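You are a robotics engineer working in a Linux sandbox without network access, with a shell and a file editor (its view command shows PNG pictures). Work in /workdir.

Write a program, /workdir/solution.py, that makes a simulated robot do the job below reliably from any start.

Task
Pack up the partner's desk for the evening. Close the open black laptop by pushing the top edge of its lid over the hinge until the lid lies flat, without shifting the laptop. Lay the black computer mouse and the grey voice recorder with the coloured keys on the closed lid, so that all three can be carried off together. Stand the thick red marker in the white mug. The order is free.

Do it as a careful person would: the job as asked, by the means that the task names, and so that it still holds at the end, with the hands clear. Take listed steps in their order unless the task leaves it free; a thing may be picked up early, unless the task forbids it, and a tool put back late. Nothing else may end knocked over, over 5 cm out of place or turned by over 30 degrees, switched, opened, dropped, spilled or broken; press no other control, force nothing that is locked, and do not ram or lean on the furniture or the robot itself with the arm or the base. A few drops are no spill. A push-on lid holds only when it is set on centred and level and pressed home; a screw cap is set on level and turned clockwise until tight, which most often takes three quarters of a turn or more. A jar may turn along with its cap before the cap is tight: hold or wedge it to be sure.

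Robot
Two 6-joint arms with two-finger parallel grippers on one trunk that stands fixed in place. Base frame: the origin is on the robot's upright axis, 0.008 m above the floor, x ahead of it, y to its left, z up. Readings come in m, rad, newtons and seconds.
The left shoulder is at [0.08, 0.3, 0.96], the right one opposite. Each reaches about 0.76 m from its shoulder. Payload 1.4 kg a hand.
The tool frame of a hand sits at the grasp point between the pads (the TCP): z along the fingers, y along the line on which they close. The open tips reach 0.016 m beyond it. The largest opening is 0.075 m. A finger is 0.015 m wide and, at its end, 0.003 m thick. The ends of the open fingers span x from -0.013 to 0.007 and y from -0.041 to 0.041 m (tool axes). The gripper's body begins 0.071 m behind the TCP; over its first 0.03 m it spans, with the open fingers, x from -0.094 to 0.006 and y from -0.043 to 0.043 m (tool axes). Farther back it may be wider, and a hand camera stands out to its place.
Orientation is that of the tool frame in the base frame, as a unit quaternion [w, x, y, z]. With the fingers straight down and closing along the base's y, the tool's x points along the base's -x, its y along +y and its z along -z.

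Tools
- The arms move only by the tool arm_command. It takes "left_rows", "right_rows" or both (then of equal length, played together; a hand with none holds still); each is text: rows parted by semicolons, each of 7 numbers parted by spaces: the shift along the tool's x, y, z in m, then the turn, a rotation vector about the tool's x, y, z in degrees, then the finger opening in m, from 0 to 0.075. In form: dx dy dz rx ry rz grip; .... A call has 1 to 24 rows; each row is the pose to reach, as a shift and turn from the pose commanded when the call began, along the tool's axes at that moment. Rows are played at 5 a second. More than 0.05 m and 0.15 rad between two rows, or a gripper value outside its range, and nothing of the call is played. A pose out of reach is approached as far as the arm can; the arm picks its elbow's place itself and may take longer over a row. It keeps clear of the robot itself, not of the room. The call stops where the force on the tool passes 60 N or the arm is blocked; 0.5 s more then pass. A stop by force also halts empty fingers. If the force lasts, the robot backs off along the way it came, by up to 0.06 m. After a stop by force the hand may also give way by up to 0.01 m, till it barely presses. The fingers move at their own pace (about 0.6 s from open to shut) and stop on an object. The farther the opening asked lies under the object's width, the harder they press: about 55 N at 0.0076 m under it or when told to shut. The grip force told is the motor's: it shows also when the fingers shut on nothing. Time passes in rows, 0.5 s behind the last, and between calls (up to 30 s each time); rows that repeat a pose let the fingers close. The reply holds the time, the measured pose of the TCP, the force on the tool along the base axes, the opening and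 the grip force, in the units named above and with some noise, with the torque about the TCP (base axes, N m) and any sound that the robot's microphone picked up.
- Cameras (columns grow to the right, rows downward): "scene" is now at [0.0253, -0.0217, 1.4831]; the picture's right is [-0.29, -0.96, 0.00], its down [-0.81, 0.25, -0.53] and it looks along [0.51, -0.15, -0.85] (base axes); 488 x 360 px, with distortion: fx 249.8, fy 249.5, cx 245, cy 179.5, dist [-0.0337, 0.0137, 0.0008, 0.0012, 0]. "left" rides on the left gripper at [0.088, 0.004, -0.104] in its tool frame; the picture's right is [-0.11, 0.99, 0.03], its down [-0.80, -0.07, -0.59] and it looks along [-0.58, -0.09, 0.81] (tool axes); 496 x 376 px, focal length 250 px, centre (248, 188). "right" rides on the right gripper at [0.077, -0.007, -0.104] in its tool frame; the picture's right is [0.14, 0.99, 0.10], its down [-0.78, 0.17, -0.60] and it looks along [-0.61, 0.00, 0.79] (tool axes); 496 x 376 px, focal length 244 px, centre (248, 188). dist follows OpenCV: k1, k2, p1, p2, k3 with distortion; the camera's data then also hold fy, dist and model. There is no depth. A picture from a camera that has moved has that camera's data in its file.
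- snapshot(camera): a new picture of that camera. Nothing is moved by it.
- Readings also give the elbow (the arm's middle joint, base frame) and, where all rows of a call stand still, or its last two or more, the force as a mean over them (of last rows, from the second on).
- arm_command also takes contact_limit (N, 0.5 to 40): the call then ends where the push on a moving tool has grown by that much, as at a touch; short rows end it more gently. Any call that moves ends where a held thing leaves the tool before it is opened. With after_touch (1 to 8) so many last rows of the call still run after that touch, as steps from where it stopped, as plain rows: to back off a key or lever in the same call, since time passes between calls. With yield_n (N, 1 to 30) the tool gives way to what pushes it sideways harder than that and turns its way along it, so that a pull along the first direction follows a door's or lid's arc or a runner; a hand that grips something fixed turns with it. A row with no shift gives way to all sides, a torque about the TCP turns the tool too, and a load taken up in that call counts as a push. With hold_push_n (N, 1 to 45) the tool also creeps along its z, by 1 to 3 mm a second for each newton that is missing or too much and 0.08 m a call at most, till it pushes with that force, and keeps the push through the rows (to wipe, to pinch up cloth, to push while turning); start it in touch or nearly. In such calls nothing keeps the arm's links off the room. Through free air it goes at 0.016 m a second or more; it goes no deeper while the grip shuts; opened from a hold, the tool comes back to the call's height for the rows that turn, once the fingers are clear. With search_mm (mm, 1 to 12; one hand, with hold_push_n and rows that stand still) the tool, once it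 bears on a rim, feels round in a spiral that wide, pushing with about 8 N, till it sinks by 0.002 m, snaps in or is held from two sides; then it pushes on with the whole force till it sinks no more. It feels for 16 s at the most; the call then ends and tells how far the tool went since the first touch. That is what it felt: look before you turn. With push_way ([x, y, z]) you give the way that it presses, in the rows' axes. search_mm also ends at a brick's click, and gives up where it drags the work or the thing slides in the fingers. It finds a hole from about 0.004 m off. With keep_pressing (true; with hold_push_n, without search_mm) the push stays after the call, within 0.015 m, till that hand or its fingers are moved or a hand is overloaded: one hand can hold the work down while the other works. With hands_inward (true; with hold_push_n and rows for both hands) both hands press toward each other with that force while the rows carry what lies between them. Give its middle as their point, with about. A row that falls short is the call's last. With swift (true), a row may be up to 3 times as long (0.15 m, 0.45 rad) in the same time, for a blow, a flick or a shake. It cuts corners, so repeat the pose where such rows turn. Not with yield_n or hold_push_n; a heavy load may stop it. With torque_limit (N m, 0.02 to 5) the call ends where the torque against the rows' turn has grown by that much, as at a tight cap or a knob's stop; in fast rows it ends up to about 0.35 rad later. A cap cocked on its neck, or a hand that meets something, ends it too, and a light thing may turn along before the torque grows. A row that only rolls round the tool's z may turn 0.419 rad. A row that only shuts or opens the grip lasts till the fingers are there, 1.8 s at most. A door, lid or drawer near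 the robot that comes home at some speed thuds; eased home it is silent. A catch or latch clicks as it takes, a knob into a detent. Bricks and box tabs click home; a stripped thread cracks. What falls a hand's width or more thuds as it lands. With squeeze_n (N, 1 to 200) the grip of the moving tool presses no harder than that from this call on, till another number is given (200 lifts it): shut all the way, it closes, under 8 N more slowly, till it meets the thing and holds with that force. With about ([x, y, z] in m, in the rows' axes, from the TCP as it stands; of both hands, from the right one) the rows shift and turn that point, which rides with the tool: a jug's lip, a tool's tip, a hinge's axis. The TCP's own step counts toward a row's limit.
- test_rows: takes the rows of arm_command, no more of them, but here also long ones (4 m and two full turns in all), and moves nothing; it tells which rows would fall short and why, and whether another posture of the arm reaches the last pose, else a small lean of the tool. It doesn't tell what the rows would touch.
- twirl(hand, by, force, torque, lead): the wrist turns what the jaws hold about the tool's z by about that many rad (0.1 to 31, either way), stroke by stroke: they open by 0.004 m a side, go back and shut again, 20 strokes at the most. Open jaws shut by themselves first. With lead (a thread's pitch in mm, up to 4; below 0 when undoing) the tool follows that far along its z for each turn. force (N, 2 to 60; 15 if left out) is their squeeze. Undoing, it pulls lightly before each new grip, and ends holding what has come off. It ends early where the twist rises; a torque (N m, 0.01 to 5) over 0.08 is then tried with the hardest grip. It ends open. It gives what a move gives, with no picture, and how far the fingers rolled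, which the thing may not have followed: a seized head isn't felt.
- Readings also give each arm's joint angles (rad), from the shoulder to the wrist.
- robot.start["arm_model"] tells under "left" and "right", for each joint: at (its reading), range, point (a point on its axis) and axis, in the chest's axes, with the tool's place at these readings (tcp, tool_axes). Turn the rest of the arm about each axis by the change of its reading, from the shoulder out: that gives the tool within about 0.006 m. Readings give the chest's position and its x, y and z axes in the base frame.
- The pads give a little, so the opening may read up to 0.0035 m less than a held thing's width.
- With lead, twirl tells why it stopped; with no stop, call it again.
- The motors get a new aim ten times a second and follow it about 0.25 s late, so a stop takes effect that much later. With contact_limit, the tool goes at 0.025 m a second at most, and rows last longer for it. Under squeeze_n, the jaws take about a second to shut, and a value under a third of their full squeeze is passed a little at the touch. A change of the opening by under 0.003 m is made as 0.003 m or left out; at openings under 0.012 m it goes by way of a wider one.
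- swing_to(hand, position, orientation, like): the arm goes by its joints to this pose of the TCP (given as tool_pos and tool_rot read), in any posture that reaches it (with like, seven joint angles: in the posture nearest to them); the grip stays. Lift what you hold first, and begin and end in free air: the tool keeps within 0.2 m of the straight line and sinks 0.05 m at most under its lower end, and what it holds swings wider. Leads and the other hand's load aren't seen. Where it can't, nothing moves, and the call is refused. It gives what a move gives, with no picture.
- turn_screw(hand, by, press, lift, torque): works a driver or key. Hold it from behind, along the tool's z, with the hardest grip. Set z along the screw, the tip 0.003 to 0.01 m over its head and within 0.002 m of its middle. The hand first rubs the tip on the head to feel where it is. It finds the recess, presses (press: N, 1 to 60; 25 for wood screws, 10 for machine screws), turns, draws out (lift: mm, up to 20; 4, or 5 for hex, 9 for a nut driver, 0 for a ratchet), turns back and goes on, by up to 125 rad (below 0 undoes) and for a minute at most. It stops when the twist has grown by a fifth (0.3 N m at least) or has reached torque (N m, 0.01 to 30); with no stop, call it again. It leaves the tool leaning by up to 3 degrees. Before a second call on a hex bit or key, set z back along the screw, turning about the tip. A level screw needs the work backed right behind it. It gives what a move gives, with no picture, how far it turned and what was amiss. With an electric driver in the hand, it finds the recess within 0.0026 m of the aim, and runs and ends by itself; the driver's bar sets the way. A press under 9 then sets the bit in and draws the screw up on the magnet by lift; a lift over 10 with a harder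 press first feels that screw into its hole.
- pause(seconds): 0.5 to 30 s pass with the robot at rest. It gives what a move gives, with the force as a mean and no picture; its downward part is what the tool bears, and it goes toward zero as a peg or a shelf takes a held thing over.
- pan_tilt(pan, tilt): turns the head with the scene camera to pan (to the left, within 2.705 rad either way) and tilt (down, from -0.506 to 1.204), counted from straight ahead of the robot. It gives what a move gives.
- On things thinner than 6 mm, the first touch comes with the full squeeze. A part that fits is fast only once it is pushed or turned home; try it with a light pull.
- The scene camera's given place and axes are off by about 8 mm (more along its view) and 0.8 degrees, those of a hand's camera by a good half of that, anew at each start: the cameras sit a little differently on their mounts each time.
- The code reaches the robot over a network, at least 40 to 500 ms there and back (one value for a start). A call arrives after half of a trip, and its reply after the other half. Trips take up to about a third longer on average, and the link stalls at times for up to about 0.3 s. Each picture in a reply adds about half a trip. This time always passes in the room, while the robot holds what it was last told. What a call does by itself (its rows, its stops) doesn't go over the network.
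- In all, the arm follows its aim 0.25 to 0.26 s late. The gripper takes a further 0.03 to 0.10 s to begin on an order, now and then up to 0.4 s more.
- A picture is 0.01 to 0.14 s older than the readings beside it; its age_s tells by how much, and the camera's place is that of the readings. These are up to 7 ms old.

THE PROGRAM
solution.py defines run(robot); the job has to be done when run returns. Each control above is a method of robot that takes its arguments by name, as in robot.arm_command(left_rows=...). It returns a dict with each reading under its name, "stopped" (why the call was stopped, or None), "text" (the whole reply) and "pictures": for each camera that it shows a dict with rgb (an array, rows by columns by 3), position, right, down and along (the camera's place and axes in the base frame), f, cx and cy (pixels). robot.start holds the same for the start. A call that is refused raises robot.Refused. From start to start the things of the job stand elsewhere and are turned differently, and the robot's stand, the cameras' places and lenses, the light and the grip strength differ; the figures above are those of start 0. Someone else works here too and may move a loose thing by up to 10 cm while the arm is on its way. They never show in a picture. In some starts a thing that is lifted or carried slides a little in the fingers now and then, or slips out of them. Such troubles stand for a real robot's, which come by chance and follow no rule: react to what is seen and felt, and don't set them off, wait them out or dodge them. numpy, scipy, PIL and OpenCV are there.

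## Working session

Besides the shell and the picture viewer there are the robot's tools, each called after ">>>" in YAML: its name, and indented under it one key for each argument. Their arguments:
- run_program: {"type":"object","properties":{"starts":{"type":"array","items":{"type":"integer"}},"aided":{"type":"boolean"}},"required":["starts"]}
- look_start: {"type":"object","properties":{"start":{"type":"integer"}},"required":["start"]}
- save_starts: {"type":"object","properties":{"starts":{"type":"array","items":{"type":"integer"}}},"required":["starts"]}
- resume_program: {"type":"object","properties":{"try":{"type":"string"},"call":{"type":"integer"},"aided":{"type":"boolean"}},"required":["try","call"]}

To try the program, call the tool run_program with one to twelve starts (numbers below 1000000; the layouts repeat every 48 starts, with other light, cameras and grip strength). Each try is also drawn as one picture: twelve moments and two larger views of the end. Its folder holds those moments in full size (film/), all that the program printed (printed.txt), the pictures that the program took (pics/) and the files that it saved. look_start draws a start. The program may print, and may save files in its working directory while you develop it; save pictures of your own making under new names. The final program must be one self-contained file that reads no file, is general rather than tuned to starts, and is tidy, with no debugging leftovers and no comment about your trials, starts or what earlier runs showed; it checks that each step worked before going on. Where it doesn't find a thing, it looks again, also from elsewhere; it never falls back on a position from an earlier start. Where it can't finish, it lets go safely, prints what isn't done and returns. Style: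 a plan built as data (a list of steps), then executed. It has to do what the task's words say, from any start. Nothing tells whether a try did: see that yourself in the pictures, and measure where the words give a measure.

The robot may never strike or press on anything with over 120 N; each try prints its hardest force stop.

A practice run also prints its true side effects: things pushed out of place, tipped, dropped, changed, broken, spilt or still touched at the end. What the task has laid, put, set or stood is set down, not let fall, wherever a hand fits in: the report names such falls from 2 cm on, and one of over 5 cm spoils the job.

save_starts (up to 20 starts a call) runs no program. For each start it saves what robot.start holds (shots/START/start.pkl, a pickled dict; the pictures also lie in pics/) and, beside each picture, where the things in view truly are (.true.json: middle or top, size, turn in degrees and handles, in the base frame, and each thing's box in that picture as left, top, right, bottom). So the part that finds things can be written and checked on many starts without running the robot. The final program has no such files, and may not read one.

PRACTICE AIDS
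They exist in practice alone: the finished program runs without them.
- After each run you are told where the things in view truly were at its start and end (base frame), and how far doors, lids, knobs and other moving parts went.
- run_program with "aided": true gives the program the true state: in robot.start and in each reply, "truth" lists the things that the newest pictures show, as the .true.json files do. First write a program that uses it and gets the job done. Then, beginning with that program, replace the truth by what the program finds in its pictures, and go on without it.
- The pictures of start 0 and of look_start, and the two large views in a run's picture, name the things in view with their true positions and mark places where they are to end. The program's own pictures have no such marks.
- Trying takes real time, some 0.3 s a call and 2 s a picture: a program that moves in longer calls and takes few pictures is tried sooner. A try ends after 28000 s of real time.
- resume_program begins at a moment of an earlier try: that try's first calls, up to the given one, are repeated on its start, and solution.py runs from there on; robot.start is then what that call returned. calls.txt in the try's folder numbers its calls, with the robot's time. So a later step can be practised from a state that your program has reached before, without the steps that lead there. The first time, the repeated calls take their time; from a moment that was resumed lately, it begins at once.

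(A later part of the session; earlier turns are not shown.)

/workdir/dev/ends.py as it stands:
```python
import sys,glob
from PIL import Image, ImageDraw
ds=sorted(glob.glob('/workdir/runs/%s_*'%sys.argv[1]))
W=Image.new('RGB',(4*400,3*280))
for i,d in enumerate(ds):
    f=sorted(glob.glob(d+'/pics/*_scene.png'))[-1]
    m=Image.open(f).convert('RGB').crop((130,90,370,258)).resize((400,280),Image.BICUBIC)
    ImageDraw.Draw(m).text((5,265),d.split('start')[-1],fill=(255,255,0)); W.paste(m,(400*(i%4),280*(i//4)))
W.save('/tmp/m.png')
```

View /tmp/m.png

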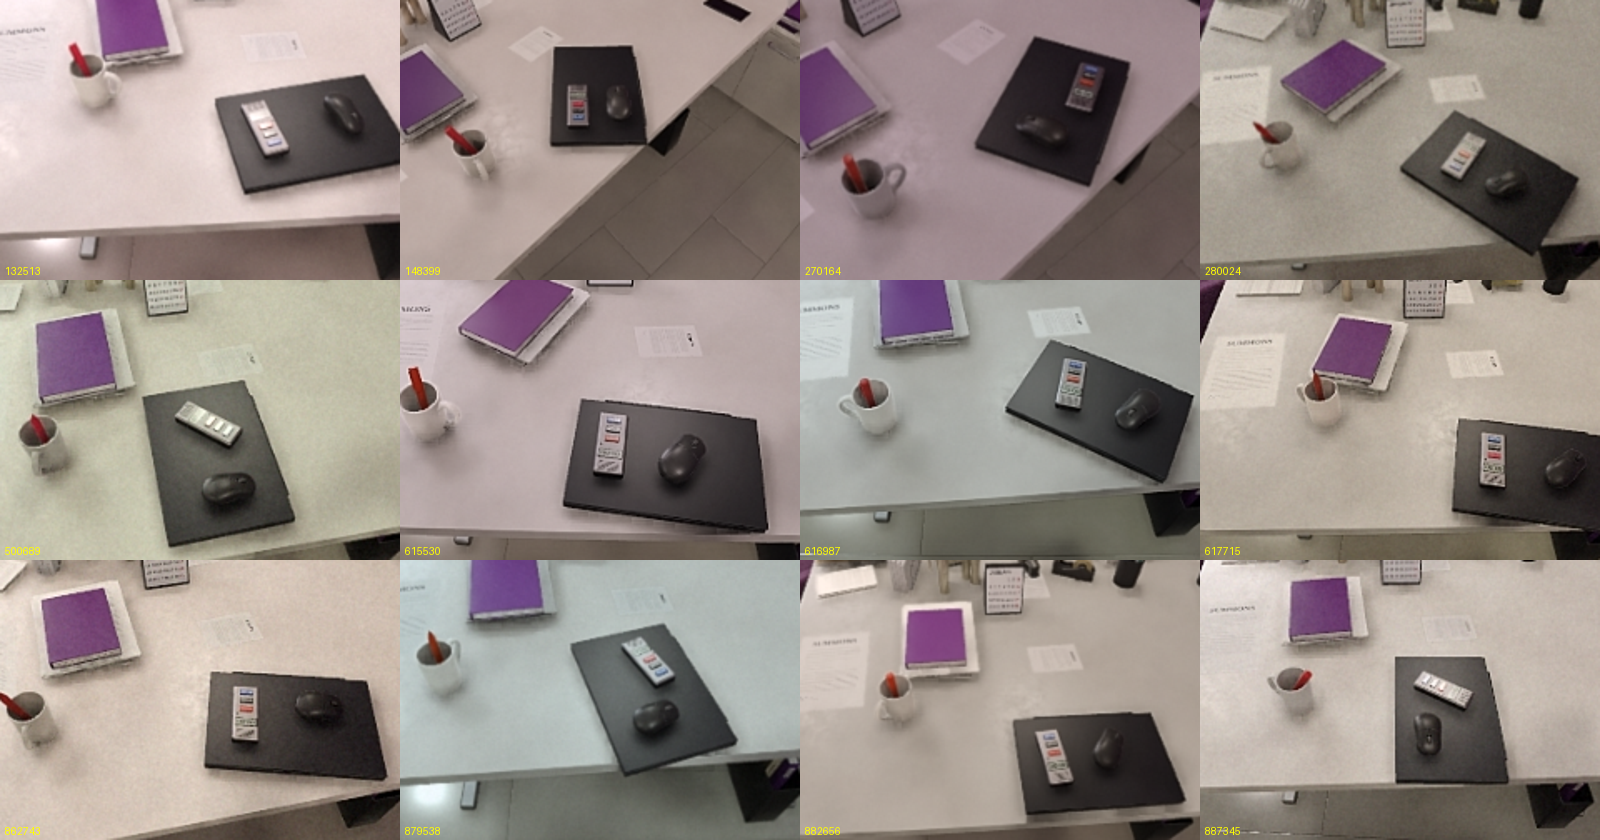

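>>> run_program:
  starts: [535535,530483,728980,126901,807623,937129,608317,43008,696111,405974,836424,214028]

```text
start 535535: the program ran to its end; ended at 392 s after 280 calls; force stops 0; side effects: none; picture: runs/066_start535535/film.png
truly, at the start (base frame, m): partner laptop lid middle [0.597, -0.266, 0.881], turned to 105.0 degrees (shut 0.0, open 105.0); computer mouse middle [0.549, 0.132, 0.762], turned 79.0 degrees; partner laptop middle [0.456, -0.208, 0.751], turned -112.0 degrees; voice recorder middle [0.363, 0.138, 0.754], turned 82.0 degrees; marker middle [0.345, 0.318, 0.752], turned 143.0 degrees; mug middle [0.558, 0.245, 0.791], turned 151.0 degrees; partner laptop print key middle [0.44, -0.363, 0.757], slid to -0.0 (shut 0.0, open 0.002); partner laptop power key middle [0.489, -0.383, 0.757], slid to -0.0 (shut 0.0, open 0.002); voice recorder record key middle [0.367, 0.138, 0.767], slid to -0.0 (shut 0.0, open 0.002); voice recorder stop key middle [0.389, 0.135, 0.767], slid to -0.0 (shut 0.0, open 0.002); voice recorder play key middle [0.41, 0.132, 0.767], slid to -0.0 (shut 0.0, open 0.002); summons sheet middle [0.707, 0.478, 0.744], its own corners [[0.545, 0.56, 0.744], [0.575, 0.353, 0.744], [0.869, 0.396, 0.744], [0.838, 0.604, 0.743]], 100% lying open; costs sheet middle [0.772, -0.171, 0.744], its own corners [[0.813, -0.09, 0.743], [0.709, -0.106, 0.743], [0.73, -0.252, 0.743], [0.834, -0.237, 0.743]], 100% lying open; court diary middle [0.797, 0.198, 0.782], turned -88.0 degrees
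truly, at the end (base frame, m): partner laptop lid middle [0.455, -0.207, 0.765], turned to -0.0 degrees (shut 0.0, open 105.0); computer mouse middle [0.421, -0.25, 0.786], turned 23.0 degrees; partner laptop middle [0.456, -0.208, 0.751], turned -112.0 degrees; voice recorder middle [0.49, -0.113, 0.779], turned 69.0 degrees; marker middle [0.57, 0.231, 0.819], turned 34.0 degrees; mug middle [0.565, 0.243, 0.791], turned 151.0 degrees
truly, parts that move: partner laptop lid turns from 0 (shut) to 105 (open) degrees: 105 at the start, -0 to 105.1 on the way, -0 at the end; partner laptop print key slides from 0 (shut) to 2 (open) mm: -0 at the start, -0 to -0 on the way, -0 at the end; partner laptop power key slides from 0 (shut) to 2 (open) mm: -0 at the start, -0 to -0 on the way, -0 at the end; voice recorder record key slides from 0 (shut) to 2 (open) mm: -0 at the start, -0 to -0 on the way, -0 at the end; voice recorder stop key slides from 0 (shut) to 2 (open) mm: -0 at the start, -0 to -0 on the way, -0 at the end; voice recorder play key slides from 0 (shut) to 2 (open) mm: -0 at the start, -0 to -0 on the way, -0 at the end
The desk is packed up.

start 530483: the program ran to its end; ended at 388 s after 257 calls; force stops 0; side effects: none; picture: runs/066_start530483/film.png
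truly, at the start (base frame, m): partner laptop lid middle [0.503, -0.27, 0.882], turned to 105.1 degrees (shut 0.0, open 105.0); computer mouse middle [0.57, 0.118, 0.763], turned -7.0 degrees; partner laptop middle [0.523, -0.117, 0.753], turned 173.0 degrees; voice recorder middle [0.45, 0.118, 0.756], turned 80.0 degrees; marker middle [0.39, 0.408, 0.754], turned -78.0 degrees; mug middle [0.576, 0.268, 0.793], turned -106.0 degrees; voice recorder record key middle [0.453, 0.117, 0.769], slid to -0.0 (shut 0.0, open 0.002); voice recorder stop key middle [0.475, 0.113, 0.769], slid to -0.0 (shut 0.0, open 0.002); voice recorder play key middle [0.497, 0.109, 0.769], slid to -0.0 (shut 0.0, open 0.002); partner laptop power key middle [0.363, -0.195, 0.758], slid to -0.0 (shut 0.0, open 0.002); partner laptop print key middle [0.369, -0.142, 0.759], slid to -0.0 (shut 0.0, open 0.002); summons sheet middle [0.707, 0.524, 0.746], its own corners [[0.537, 0.587, 0.746], [0.59, 0.384, 0.746], [0.877, 0.461, 0.746], [0.824, 0.663, 0.746]], 100% lying open; court diary middle [0.804, 0.251, 0.785], turned -87.0 degrees
truly, at the end (base frame, m): partner laptop lid middle [0.523, -0.116, 0.767], turned to -0.0 degrees (shut 0.0, open 105.0); computer mouse middle [0.556, -0.113, 0.788], turned 20.0 degrees; partner laptop middle [0.523, -0.117, 0.753], turned 173.0 degrees; voice recorder middle [0.439, -0.09, 0.781], turned -7.0 degrees; marker middle [0.585, 0.291, 0.822], turned -122.0 degrees; mug middle [0.578, 0.269, 0.793], turned -107.0 degrees; voice recorder play key middle [0.433, -0.138, 0.794], slid to -0.0 (shut 0.0, open 0.002); voice recorder stop key middle [0.436, -0.116, 0.794], slid to -0.0 (shut 0.0, open 0.002); voice recorder record key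 middle [0.439, -0.094, 0.794], slid to -0.0 (shut 0.0, open 0.002)
truly, parts that move: partner laptop lid turns from 0 (shut) to 105 (open) degrees: 105.1 at the start, -0 to 105.1 on the way, -0 at the end; voice recorder record key slides from 0 (shut) to 2 (open) mm: -0 at the start, -0 to -0 on the way, -0 at the end; voice recorder stop key slides from 0 (shut) to 2 (open) mm: -0 at the start, -0 to -0 on the way, -0 at the end; voice recorder play key slides from 0 (shut) to 2 (open) mm: -0 at the start, -0 to -0 on the way, -0 at the end; partner laptop power key slides from 0 (shut) to 2 (open) mm: -0 at the start, -0 to -0 on the way, -0 at the end; partner laptop print key slides from 0 (shut) to 2 (open) mm: -0 at the start, -0 to -0 on the way, -0 at the end
Setback: the mouse is no longer where it was seen
The desk is packed up.

start 728980: the program ran to its end; ended at 479 s after 359 calls; force stops 0; side effects: none; picture: runs/066_start728980/film.png
truly, at the start (base frame, m): partner laptop lid middle [0.682, -0.181, 0.898], turned to 101.5 degrees (shut 0.0, open 105.0); computer mouse middle [0.642, 0.173, 0.776], turned 101.0 degrees; partner laptop middle [0.536, -0.175, 0.766], turned -92.0 degrees; voice recorder middle [0.458, 0.126, 0.769], turned 97.0 degrees; marker middle [0.517, 0.249, 0.767], turned -71.0 degrees; mug middle [0.624, 0.305, 0.806], turned 178.0 degrees; partner laptop print key middle [0.574, -0.326, 0.772], slid to -0.0 (shut 0.0, open 0.002); voice recorder record key middle [0.462, 0.127, 0.782], slid to -0.0 (shut 0.0, open 0.002); voice recorder stop key middle [0.483, 0.13, 0.782], slid to -0.0 (shut 0.0, open 0.002); voice recorder play key middle [0.505, 0.132, 0.782], slid to -0.0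 (shut 0.0, open 0.002); partner laptop power key middle [0.628, -0.328, 0.772], slid to -0.0 (shut 0.0, open 0.002)
truly, at the end (base frame, m): partner laptop lid middle [0.535, -0.175, 0.78], turned to -0.0 degrees (shut 0.0, open 105.0); computer mouse middle [0.531, -0.198, 0.8], turned 74.0 degrees; partner laptop middle [0.536, -0.175, 0.766], turned -92.0 degrees; voice recorder middle [0.539, -0.077, 0.794], turned 88.0 degrees; marker middle [0.651, 0.308, 0.828], turned 27.0 degrees; mug middle [0.624, 0.305, 0.806], turned 178.0 degrees
truly, parts that move: partner laptop lid turns from 0 (shut) to 105 (open) degrees: 101.5 at the start, -0 to 101.6 on the way, -0 at the end; partner laptop print key slides from 0 (shut) to 2 (open) mm: -0 at the start, -0 to -0 on the way, -0 at the end; voice recorder record key slides from 0 (shut) to 2 (open) mm: -0 at the start, -0 to -0 on the way, -0 at the end; voice recorder stop key slides from 0 (shut) to 2 (open) mm: -0 at the start, -0 to -0 on the way, -0 at the end; voice recorder play key slides from 0 (shut) to 2 (open) mm: -0 at the start, -0 to -0 on the way, -0 at the end; partner laptop power key slides from 0 (shut) to 2 (open) mm: -0 at the start, -0 to -0 on the way, -0 at the end
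Setback: the mouse is no longer where it was seen
The desk is packed up.

start 126901: the program ran to its end; ended at 373 s after 290 calls; force stops 0; side effects: none; picture: runs/066_start126901/film.png
truly, at the start (base frame, m): partner laptop lid middle [0.668, -0.266, 0.888], turned to 105.0 degrees (shut 0.0, open 105.0); computer mouse middle [0.607, 0.19, 0.769], turned 103.0 degrees; partner laptop middle [0.54, -0.181, 0.758], turned -124.0 degrees; voice recorder middle [0.459, 0.125, 0.762], turned -86.0 degrees; marker middle [0.437, 0.26, 0.76], turned 135.0 degrees; mug middle [0.534, 0.4, 0.798], turned -15.0 degrees; partner laptop print key middle [0.494, -0.33, 0.765], slid to -0.0 (shut 0.0, open 0.002); partner laptop power key middle [0.539, -0.359, 0.765], slid to -0.0 (shut 0.0, open 0.002); voice recorder play key middle [0.411, 0.121, 0.774], slid to -0.0 (shut 0.0, open 0.002); voice recorder stop key middle [0.433, 0.123, 0.774], slid to -0.0 (shut 0.0, open 0.002); voice recorder record key middle [0.455, 0.124, 0.774], slid to -0.0 (shut 0.0, open 0.002); summons sheet middle [0.754, 0.534, 0.751], its own corners [[0.589, 0.611, 0.751], [0.626, 0.404, 0.751], [0.919, 0.457, 0.751], [0.882, 0.663, 0.751]], 100% lying open
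truly, at the end (base frame, m): partner laptop lid middle [0.54, -0.181, 0.772], turned to -0.0 degrees (shut 0.0, open 105.0); computer mouse middle [0.501, -0.178, 0.793], turned 55.0 degrees; partner laptop middle [0.54, -0.181, 0.758], turned -124.0 degrees; voice recorder middle [0.584, -0.119, 0.786], turned -126.0 degrees; marker middle [0.53, 0.422, 0.827], turned -148.0 degrees; mug middle [0.537, 0.401, 0.798], turned -17.0 degrees
truly, parts that move: partner laptop lid turns from 0 (shut) to 105 (open) degrees: 105 at the start, -0 to 105 on the way, -0 at the end; partner laptop print key slides from 0 (shut) to 2 (open) mm: -0 at the start, -0 to -0 on the way, -0 at the end; partner laptop power key slides from 0 (shut) to 2 (open) mm: -0 at the start, -0 to -0 on the way, -0 at the end; voice recorder play key slides from 0 (shut) to 2 (open) mm: -0 at the start, -0 to -0 on the way, -0 at the end; voice recorder stop key slides from 0 (shut) to 2 (open) mm: -0 at the start, -0 to -0 on the way, -0 at the end; voice recorder record key slides from 0 (shut) to 2 (open) mm: -0 at the start, -0 to -0 on the way, -0 at the end
The desk is packed up.

start 807623: the program ran to its end; ended at 471 s after 281 calls; force stops 0; side effects: none; picture: runs/066_start807623/film.png
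truly, at the start (base frame, m): partner laptop lid middle [0.497, -0.208, 0.878], turned to 105.0 degrees (shut 0.0, open 105.0); computer mouse middle [0.561, 0.157, 0.759], turned -143.0 degrees; partner laptop middle [0.485, -0.055, 0.748], turned -176.0 degrees; voice recorder middle [0.34, 0.161, 0.751], turned -152.0 degrees; marker middle [0.398, 0.388, 0.749], turned 151.0 degrees; mug middle [0.517, 0.279, 0.788], turned -1.0 degrees; voice recorder play key middle [0.317, 0.203, 0.764], slid to -0.0 (shut 0.0, open 0.002); voice recorder stop key middle [0.328, 0.184, 0.764], slid to -0.0 (shut 0.0, open 0.002); voice recorder record key middle [0.338, 0.164, 0.764], slid to -0.0 (shut 0.0, open 0.002); partner laptop print key middle [0.34, -0.11, 0.755], slid to -0.0 (shut 0.0, open 0.002); summons sheet middle [0.709, 0.517, 0.741], its own corners [[0.546, 0.599, 0.741], [0.577, 0.391, 0.741], [0.871, 0.435, 0.741], [0.84, 0.643, 0.741]], 100% lying open; costs sheet middle [0.774, -0.132, 0.741], its own corners [[0.815, -0.051, 0.741], [0.711, -0.067, 0.741], [0.733, -0.213, 0.741], [0.837, -0.198, 0.741]], 100% lying open; court diary middle [0.807, 0.213, 0.78], turned -73.0 degrees
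truly, at the end (base frame, m): partner laptop lid middle [0.485, -0.054, 0.762], turned to -0.0 degrees (shut 0.0, open 105.0); computer mouse middle [0.385, -0.085, 0.783], turned -175.0 degrees; partner laptop middle [0.485, -0.055, 0.748], turned -176.0 degrees; voice recorder middle [0.516, -0.06, 0.776], turned -176.0 degrees; marker middle [0.491, 0.284, 0.81], turned 146.0 degrees; mug middle [0.517, 0.279, 0.788], turned -1.0 degrees
truly, parts that move: partner laptop lid turns from 0 (shut) to 105 (open) degrees: 105 at the start, -0 to 105 on the way, -0 at the end; voice recorder play key slides from 0 (shut) to 2 (open) mm: -0 at the start, -0 to -0 on the way, -0 at the end; voice recorder stop key slides from 0 (shut) to 2 (open) mm: -0 at the start, -0 to -0 on the way, -0 at the end; voice recorder record key slides from 0 (shut) to 2 (open) mm: -0 at the start, -0 to -0 on the way, -0 at the end; partner laptop print key slides from 0 (shut) to 2 (open) mm: -0 at the start, -0 to -0 on the way, -0 at the end; partner laptop power key slides from 0 (shut) to 2 (open) mm: -0 at the start, -0 to -0 on the way, -0 at the end
The desk is packed up.

start 937129: the program ran to its end; ended at 346 s after 272 calls; force stops 0; side effects: none; picture: runs/066_start937129/film.png
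truly, at the start (base frame, m): partner laptop lid middle [0.337, -0.154, 0.895], turned to 103.9 degrees (shut 0.0, open 105.0); computer mouse middle [0.623, 0.089, 0.774], turned -48.0 degrees; partner laptop middle [0.445, -0.05, 0.764], turned 134.0 degrees; voice recorder middle [0.468, 0.17, 0.767], turned -137.0 degrees; marker middle [0.61, 0.321, 0.765], turned 76.0 degrees; mug middle [0.676, 0.211, 0.804], turned 118.0 degrees; voice recorder play key middle [0.435, 0.206, 0.78], slid to -0.0 (shut 0.0, open 0.002); voice recorder stop key middle [0.45, 0.189, 0.78], slid to -0.0 (shut 0.0, open 0.002); voice recorder record key middle [0.465, 0.173, 0.78], slid to -0.0 (shut 0.0, open 0.002); costs sheet middle [0.601, -0.293, 0.757], its own corners [[0.686, -0.263, 0.757], [0.601, -0.202, 0.757], [0.515, -0.323, 0.757], [0.601, -0.383, 0.757]], 100% lying open; partner laptop print key middle [0.311, 0.028, 0.771], slid to -0.0 (shut 0.0, open 0.002); partner laptop power key middle [0.272, -0.009, 0.771], slid to -0.0 (shut 0.0, open 0.002)
truly, at the end (base frame, m): partner laptop lid middle [0.446, -0.049, 0.778], turned to -0.0 degrees (shut 0.0, open 105.0); computer mouse middle [0.515, -0.119, 0.799], turned -143.0 degrees; partner laptop middle [0.445, -0.05, 0.764], turned 134.0 degrees; voice recorder middle [0.416, -0.014, 0.792], turned -46.0 degrees; marker middle [0.679, 0.19, 0.826], turned 27.0 degrees; mug middle [0.68, 0.209, 0.804], turned 119.0 degrees; mobile phone middle [-0.036, -0.544, 0.761], turned -128.0 degrees
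truly, parts that move: partner laptop lid turns from 0 (shut) to 105 (open) degrees: 103.9 at the start, -0 to 103.9 on the way, -0 at the end; voice recorder play key slides from 0 (shut) to 2 (open) mm: -0 at the start, -0 to -0 on the way, -0 at the end; voice recorder stop key slides from 0 (shut) to 2 (open) mm: -0 at the start, -0 to -0 on the way, -0 at the end; voice recorder record key slides from 0 (shut) to 2 (open) mm: -0 at the start, -0 to -0 on the way, -0 at the end; partner laptop print key slides from 0 (shut) to 2 (open) mm: -0 at the start, -0 to -0 on the way, -0 at the end; partner laptop power key slides from 0 (shut) to 2 (open) mm: -0 at the start, -0 to -0 on the way, -0 at the end
Setback: stopped in row 1 (left hand): the held thing left the tool; the commanded pose is now the measured one
The desk is packed up.

start 608317: the program ran to its end; ended at 342 s after 248 calls; force stops 0; side effects: none; picture: runs/066_start608317/film.png
truly, at the start (base frame, m): partner laptop lid middle [0.498, -0.399, 0.894], turned to 100.7 degrees (shut 0.0, open 105.0); computer mouse middle [0.581, 0.028, 0.773], turned 163.0 degrees; partner laptop middle [0.521, -0.256, 0.761], turned 171.0 degrees; voice recorder middle [0.455, 0.048, 0.765], turned 4.0 degrees; marker middle [0.433, 0.208, 0.763], turned -101.0 degrees; mug middle [0.624, 0.151, 0.801], turned 142.0 degrees; voice recorder record key middle [0.456, 0.044, 0.778], slid to -0.0 (shut 0.0, open 0.002); voice recorder stop key middle [0.457, 0.022, 0.778], slid to -0.0 (shut 0.0, open 0.002); voice recorder play key middle [0.459, 0.0, 0.778], slid to -0.0 (shut 0.0, open 0.002); partner laptop print key middle [0.367, -0.275, 0.768], slid to -0.0 (shut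 0.0, open 0.002); mobile phone middle [0.424, -0.871, 0.759], turned -92.0 degrees; summons sheet middle [0.799, 0.364, 0.754], its own corners [[0.648, 0.465, 0.755], [0.653, 0.255, 0.755], [0.95, 0.262, 0.754], [0.945, 0.472, 0.754]], 100% lying open
truly, at the end (base frame, m): partner laptop lid middle [0.521, -0.256, 0.775], turned to -0.0 degrees (shut 0.0, open 105.0); computer mouse middle [0.567, -0.257, 0.798], turned 179.0 degrees; partner laptop middle [0.521, -0.256, 0.761], turned 171.0 degrees; voice recorder middle [0.415, -0.246, 0.789], turned -10.0 degrees; marker middle [0.644, 0.144, 0.824], turned -151.0 degrees; mug middle [0.622, 0.15, 0.801], turned 142.0 degrees; voice recorder play key middle [0.407, -0.293, 0.802], slid to -0.0 (shut 0.0, open 0.002); voice recorder stop key middle [0.411, -0.271, 0.802], slid to -0.0 (shut 0.0, open 0.002); voice recorder record key middle [0.415, -0.249, 0.802], slid to -0.0 (shut 0.0, open 0.002)
truly, parts that move: partner laptop lid turns from 0 (shut) to 105 (open) degrees: 100.7 at the start, -0 to 100.7 on the way, -0 at the end; voice recorder record key slides from 0 (shut) to 2 (open) mm: -0 at the start, -0 to -0 on the way, -0 at the end; voice recorder stop key slides from 0 (shut) to 2 (open) mm: -0 at the start, -0 to -0 on the way, -0 at the end; voice recorder play key slides from 0 (shut) to 2 (open) mm: -0 at the start, -0 to -0 on the way, -0 at the end; partner laptop print key slides from 0 (shut) to 2 (open) mm: -0 at the start, -0 to -0 on the way, -0 at the end; partner laptop power key slides from 0 (shut) to 2 (open) mm: -0 at the start, -0 to -0 on the way, -0 at the end
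The desk is packed up.

start 43008: the program ran to its end; ended at 382 s after 277 calls; force stops 0; side effects: none; picture: runs/066_start43008/film.png
truly, at the start (base frame, m): partner laptop lid middle [0.522, -0.343, 0.879], turned to 105.1 degrees (shut 0.0, open 105.0); computer mouse middle [0.7, 0.03, 0.761], turned 54.0 degrees; partner laptop middle [0.535, -0.191, 0.749], turned 175.0 degrees; voice recorder middle [0.553, 0.064, 0.753], turned -77.0 degrees; marker middle [0.496, 0.194, 0.751], turned 28.0 degrees; mug middle [0.648, 0.178, 0.79], turned 171.0 degrees; voice recorder play key middle [0.506, 0.053, 0.766], slid to -0.0 (shut 0.0, open 0.002); voice recorder stop key middle [0.527, 0.059, 0.766], slid to -0.0 (shut 0.0, open 0.002); voice recorder record key middle [0.549, 0.064, 0.766], slid to -0.0 (shut 0.0, open 0.002); partner laptop power key middle [0.379, -0.276, 0.755], slid to -0.0 (shut 0.0, open 0.002); partner laptop print key middle [0.383, -0.222, 0.755], slid to -0.0 (shut 0.0, open 0.002); mobile phone middle [0.54, -0.866, 0.747], turned -90.0 degrees
truly, at the end (base frame, m): partner laptop lid middle [0.536, -0.19, 0.763], turned to -0.0 degrees (shut 0.0, open 105.0); computer mouse middle [0.46, -0.166, 0.784], turned 54.0 degrees; partner laptop middle [0.536, -0.191, 0.749], turned 175.0 degrees; voice recorder middle [0.614, -0.194, 0.777], turned -15.0 degrees; marker middle [0.679, 0.177, 0.812], turned 29.0 degrees; mug middle [0.651, 0.177, 0.79], turned 171.0 degrees
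truly, parts that move: partner laptop lid turns from 0 (shut) to 105 (open) degrees: 105.1 at the start, -0 to 105.1 on the way, -0 at the end; voice recorder play key slides from 0 (shut) to 2 (open) mm: -0 at the start, -0 to -0 on the way, -0 at the end; voice recorder stop key slides from 0 (shut) to 2 (open) mm: -0 at the start, -0 to -0 on the way, -0 at the end; voice recorder record key slides from 0 (shut) to 2 (open) mm: -0 at the start, -0 to -0 on the way, -0 at the end; partner laptop power key slides from 0 (shut) to 2 (open) mm: -0 at the start, -0 to -0 on the way, -0 at the end; partner laptop print key slides from 0 (shut) to 2 (open) mm: -0 at the start, -0 to -0 on the way, -0 at the end
Setback: the recorder is no longer where it was seen
The desk is packed up.

start 696111: the program ran to its end; ended at 521 s after 334 calls; force stops 0; side effects: none; picture: runs/066_start696111/film.png
truly, at the start (base frame, m): partner laptop lid middle [0.519, -0.221, 0.892], turned to 101.0 degrees (shut 0.0, open 105.0); computer mouse middle [0.679, 0.148, 0.771], turned -156.0 degrees; partner laptop middle [0.656, -0.173, 0.76], turned 109.0 degrees; voice recorder middle [0.589, 0.135, 0.763], turned -8.0 degrees; marker middle [0.519, 0.171, 0.761], turned -86.0 degrees; mug middle [0.644, 0.323, 0.8], turned 28.0 degrees; voice recorder record key middle [0.589, 0.131, 0.776], slid to -0.0 (shut 0.0, open 0.002); voice recorder stop key middle [0.586, 0.109, 0.776], slid to -0.0 (shut 0.0, open 0.002); voice recorder play key middle [0.583, 0.087, 0.776], slid to -0.0 (shut 0.0, open 0.002); partner laptop print key middle [0.566, -0.047, 0.767], slid to -0.0 (shut 0.0, open 0.002)
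truly, at the end (base frame, m): partner laptop lid middle [0.657, -0.173, 0.774], turned to -0.0 degrees (shut 0.0, open 105.0); computer mouse middle [0.679, -0.238, 0.796], turned -91.0 degrees; partner laptop middle [0.656, -0.173, 0.76], turned 109.0 degrees; voice recorder middle [0.571, -0.127, 0.788], turned 17.0 degrees; marker middle [0.609, 0.309, 0.828], turned 94.0 degrees; mug middle [0.646, 0.324, 0.8], turned 28.0 degrees
truly, parts that move: partner laptop lid turns from 0 (shut) to 105 (open) degrees: 101 at the start, -0 to 101 on the way, -0 at the end; voice recorder record key slides from 0 (shut) to 2 (open) mm: -0 at the start, -0 to -0 on the way, -0 at the end; voice recorder stop key slides from 0 (shut) to 2 (open) mm: -0 at the start, -0 to -0 on the way, -0 at the end; voice recorder play key slides from 0 (shut) to 2 (open) mm: -0 at the start, -0 to -0 on the way, -0 at the end; partner laptop print key slides from 0 (shut) to 2 (open) mm: -0 at the start, -0 to -0 on the way, -0 at the end
The desk is packed up.

start 405974: the program ran to its end; ended at 335 s after 256 calls; force stops 0; side effects: none; picture: runs/066_start405974/film.png
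truly, at the start (base frame, m): partner laptop lid middle [0.521, -0.259, 0.881], turned to 105.0 degrees (shut 0.0, open 105.0); computer mouse middle [0.598, 0.086, 0.763], turned 102.0 degrees; partner laptop middle [0.51, -0.106, 0.751], turned -176.0 degrees; voice recorder middle [0.439, 0.101, 0.754], turned 110.0 degrees; marker middle [0.393, 0.234, 0.752], turned 52.0 degrees; mug middle [0.522, 0.277, 0.791], turned 147.0 degrees; voice recorder stop key middle [0.463, 0.11, 0.767], slid to -0.0 (shut 0.0, open 0.002); voice recorder play key middle [0.484, 0.118, 0.767], slid to -0.0 (shut 0.0, open 0.002); voice recorder record key middle [0.443, 0.102, 0.767], slid to -0.0 (shut 0.0, open 0.002); partner laptop print key middle [0.364, -0.161, 0.758], slid to -0.0 (shut 0.0, open 0.002); summons sheet middle [0.71, 0.476, 0.744], its own corners [[0.546, 0.553, 0.744], [0.583, 0.346, 0.744], [0.875, 0.399, 0.744], [0.838, 0.605, 0.744]], 100% lying open; court diary middle [0.798, 0.21, 0.785], turned -78.0 degrees; mobile phone middle [0.528, -0.802, 0.748], turned -83.0 degrees
truly, at the end (base frame, m): partner laptop lid middle [0.51, -0.105, 0.765], turned to -0.0 degrees (shut 0.0, open 105.0); computer mouse middle [0.416, -0.134, 0.787], turned 3.0 degrees; partner laptop middle [0.51, -0.106, 0.751], turned -176.0 degrees; voice recorder middle [0.53, -0.102, 0.779], turned -173.0 degrees; marker middle [0.535, 0.273, 0.819], turned 171.0 degrees; mug middle [0.524, 0.277, 0.791], turned 148.0 degrees
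truly, parts that move: partner laptop lid turns from 0 (shut) to 105 (open) degrees: 105 at the start, -0 to 105 on the way, -0 at the end; voice recorder stop key slides from 0 (shut) to 2 (open) mm: -0 at the start, -0 to -0 on the way, -0 at the end; voice recorder play key slides from 0 (shut) to 2 (open) mm: -0 at the start, -0 to -0 on the way, -0 at the end; voice recorder record key slides from 0 (shut) to 2 (open) mm: -0 at the start, -0 to -0 on the way, -0 at the end; partner laptop print key slides from 0 (shut) to 2 (open) mm: -0 at the start, -0 to -0 on the way, -0 at the end
The desk is packed up.

start 836424: the program ran to its end; ended at 328 s after 236 calls; force stops 0; side effects: none; picture: runs/066_start836424/film.png
truly, at the start (base frame, m): partner laptop lid middle [0.476, -0.257, 0.882], turned to 105.0 degrees (shut 0.0, open 105.0); computer mouse middle [0.59, 0.108, 0.764], turned -90.0 degrees; partner laptop middle [0.478, -0.104, 0.752], turned 179.0 degrees; voice recorder middle [0.428, 0.086, 0.756], turned -110.0 degrees; marker middle [0.424, 0.326, 0.754], turned -60.0 degrees; mug middle [0.563, 0.239, 0.792], turned -150.0 degrees; voice recorder play key middle [0.382, 0.102, 0.768], slid to -0.0 (shut 0.0, open 0.002); voice recorder stop key middle [0.403, 0.095, 0.768], slid to -0.0 (shut 0.0, open 0.002); voice recorder record key middle [0.424, 0.088, 0.768], slid to -0.0 (shut 0.0, open 0.002); partner laptop power key middle [0.327, -0.198, 0.759], slid to -0.0 (shut 0.0, open 0.002); partner laptop print key middle [0.328, -0.145, 0.759], slid to -0.0 (shut 0.0, open 0.002); summons sheet middle [0.768, 0.437, 0.745], its own corners [[0.616, 0.536, 0.745], [0.624, 0.326, 0.745], [0.921, 0.338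, 0.745], [0.913, 0.548, 0.745]], 100% lying open
truly, at the end (base frame, m): partner laptop lid middle [0.478, -0.103, 0.766], turned to -0.0 degrees (shut 0.0, open 105.0); computer mouse middle [0.541, -0.087, 0.789], turned -114.0 degrees; partner laptop middle [0.478, -0.104, 0.752], turned 179.0 degrees; voice recorder middle [0.389, -0.104, 0.78], turned 180.0 degrees; marker middle [0.599, 0.244, 0.82], turned -178.0 degrees; mug middle [0.564, 0.239, 0.792], turned -151.0 degrees; voice recorder record key middle [0.389, -0.1, 0.793], slid to -0.0 (shut 0.0, open 0.002); voice recorder stop key middle [0.389, -0.078, 0.793], slid to -0.0 (shut 0.0, open 0.002)
truly, parts that move: partner laptop lid turns from 0 (shut) to 105 (open) degrees: 105 at the start, -0 to 105 on the way, -0 at the end; voice recorder play key slides from 0 (shut) to 2 (open) mm: -0 at the start, -0 to -0 on the way, -0 at the end; voice recorder stop key slides from 0 (shut) to 2 (open) mm: -0 at the start, -0 to -0 on the way, -0 at the end; voice recorder record key slides from 0 (shut) to 2 (open) mm: -0 at the start, -0 to -0 on the way, -0 at the end; partner laptop power key slides from 0 (shut) to 2 (open) mm: -0 at the start, -0 to -0 on the way, -0 at the end; partner laptop print key slides from 0 (shut) to 2 (open) mm: -0 at the start, -0 to -0 on the way, -0 at the end
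The desk is packed up.

start 214028: the program ran to its end; ended at 389 s after 288 calls; force stops 0; side effects: none; picture: runs/066_start214028/film.png
truly, at the start (base frame, m): partner laptop lid middle [0.608, -0.306, 0.887], turned to 105.0 degrees (shut 0.0, open 105.0); computer mouse middle [0.558, 0.036, 0.769], turned 96.0 degrees; partner laptop middle [0.467, -0.246, 0.757], turned -113.0 degrees; voice recorder middle [0.391, 0.068, 0.761], turned 89.0 degrees; marker middle [0.503, 0.204, 0.759], turned 83.0 degrees; mug middle [0.6, 0.17, 0.797], turned 38.0 degrees; partner laptop print key middle [0.448, -0.401, 0.764], slid to -0.0 (shut 0.0, open 0.002); partner laptop power key middle [0.498, -0.422, 0.764], slid to -0.0 (shut 0.0, open 0.002); voice recorder record key middle [0.395, 0.068, 0.773], slid to -0.0 (shut 0.0, open 0.002); voice recorder stop key middle [0.417, 0.067, 0.773], slid to -0.0 (shut 0.0, open 0.002); voice recorder play key middle [0.439, 0.067, 0.773], slid to -0.0 (shut 0.0, open 0.002); costs sheet middle [0.781, -0.262, 0.75], its own corners [[0.831, -0.187, 0.75], [0.726, -0.19, 0.75], [0.731, -0.338, 0.75], [0.836, -0.334, 0.75]], 100% lying open; summons sheet middle [0.791, 0.39, 0.75], its own corners [[0.639, 0.491, 0.75], [0.646, 0.281, 0.75], [0.943, 0.29, 0.75], [0.936, 0.5, 0.75]], 100% lying open
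truly, at the end (base frame, m): partner laptop lid middle [0.466, -0.246, 0.771], turned to -0.0 degrees (shut 0.0, open 105.0); computer mouse middle [0.449, -0.272, 0.793], turned 57.0 degrees; partner laptop middle [0.467, -0.246, 0.757], turned -113.0 degrees; voice recorder middle [0.501, -0.15, 0.785], turned 68.0 degrees; marker middle [0.6, 0.15, 0.819], turned -30.0 degrees; mug middle [0.606, 0.167, 0.797], turned 37.0 degrees; voice recorder record key middle [0.504, -0.151, 0.798], slid to -0.0 (shut 0.0, open 0.002); voice recorder stop key middle [0.525, -0.159, 0.798], slid to -0.0 (shut 0.0, open 0.002)
truly, parts that move: partner laptop lid turns from 0 (shut) to 105 (open) degrees: 105 at the start, -0 to 105.1 on the way, -0 at the end; partner laptop print key slides from 0 (shut) to 2 (open) mm: -0 at the start, -0 to -0 on the way, -0 at the end; partner laptop power key slides from 0 (shut) to 2 (open) mm: -0 at the start, -0 to -0 on the way, -0 at the end; voice recorder record key slides from 0 (shut) to 2 (open) mm: -0 at the start, -0 to -0 on the way, -0 at the end; voice recorder stop key slides from 0 (shut) to 2 (open) mm: -0 at the start, -0 to -0 on the way, -0 at the end; voice recorder play key slides from 0 (shut) to 2 (open) mm: -0 at the start, -0 to -0 on the way, -0 at the end
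The desk is packed up.
```

```bash
cd /workdir; python3 dev/ends.py 066
```

```text
(no output)
```

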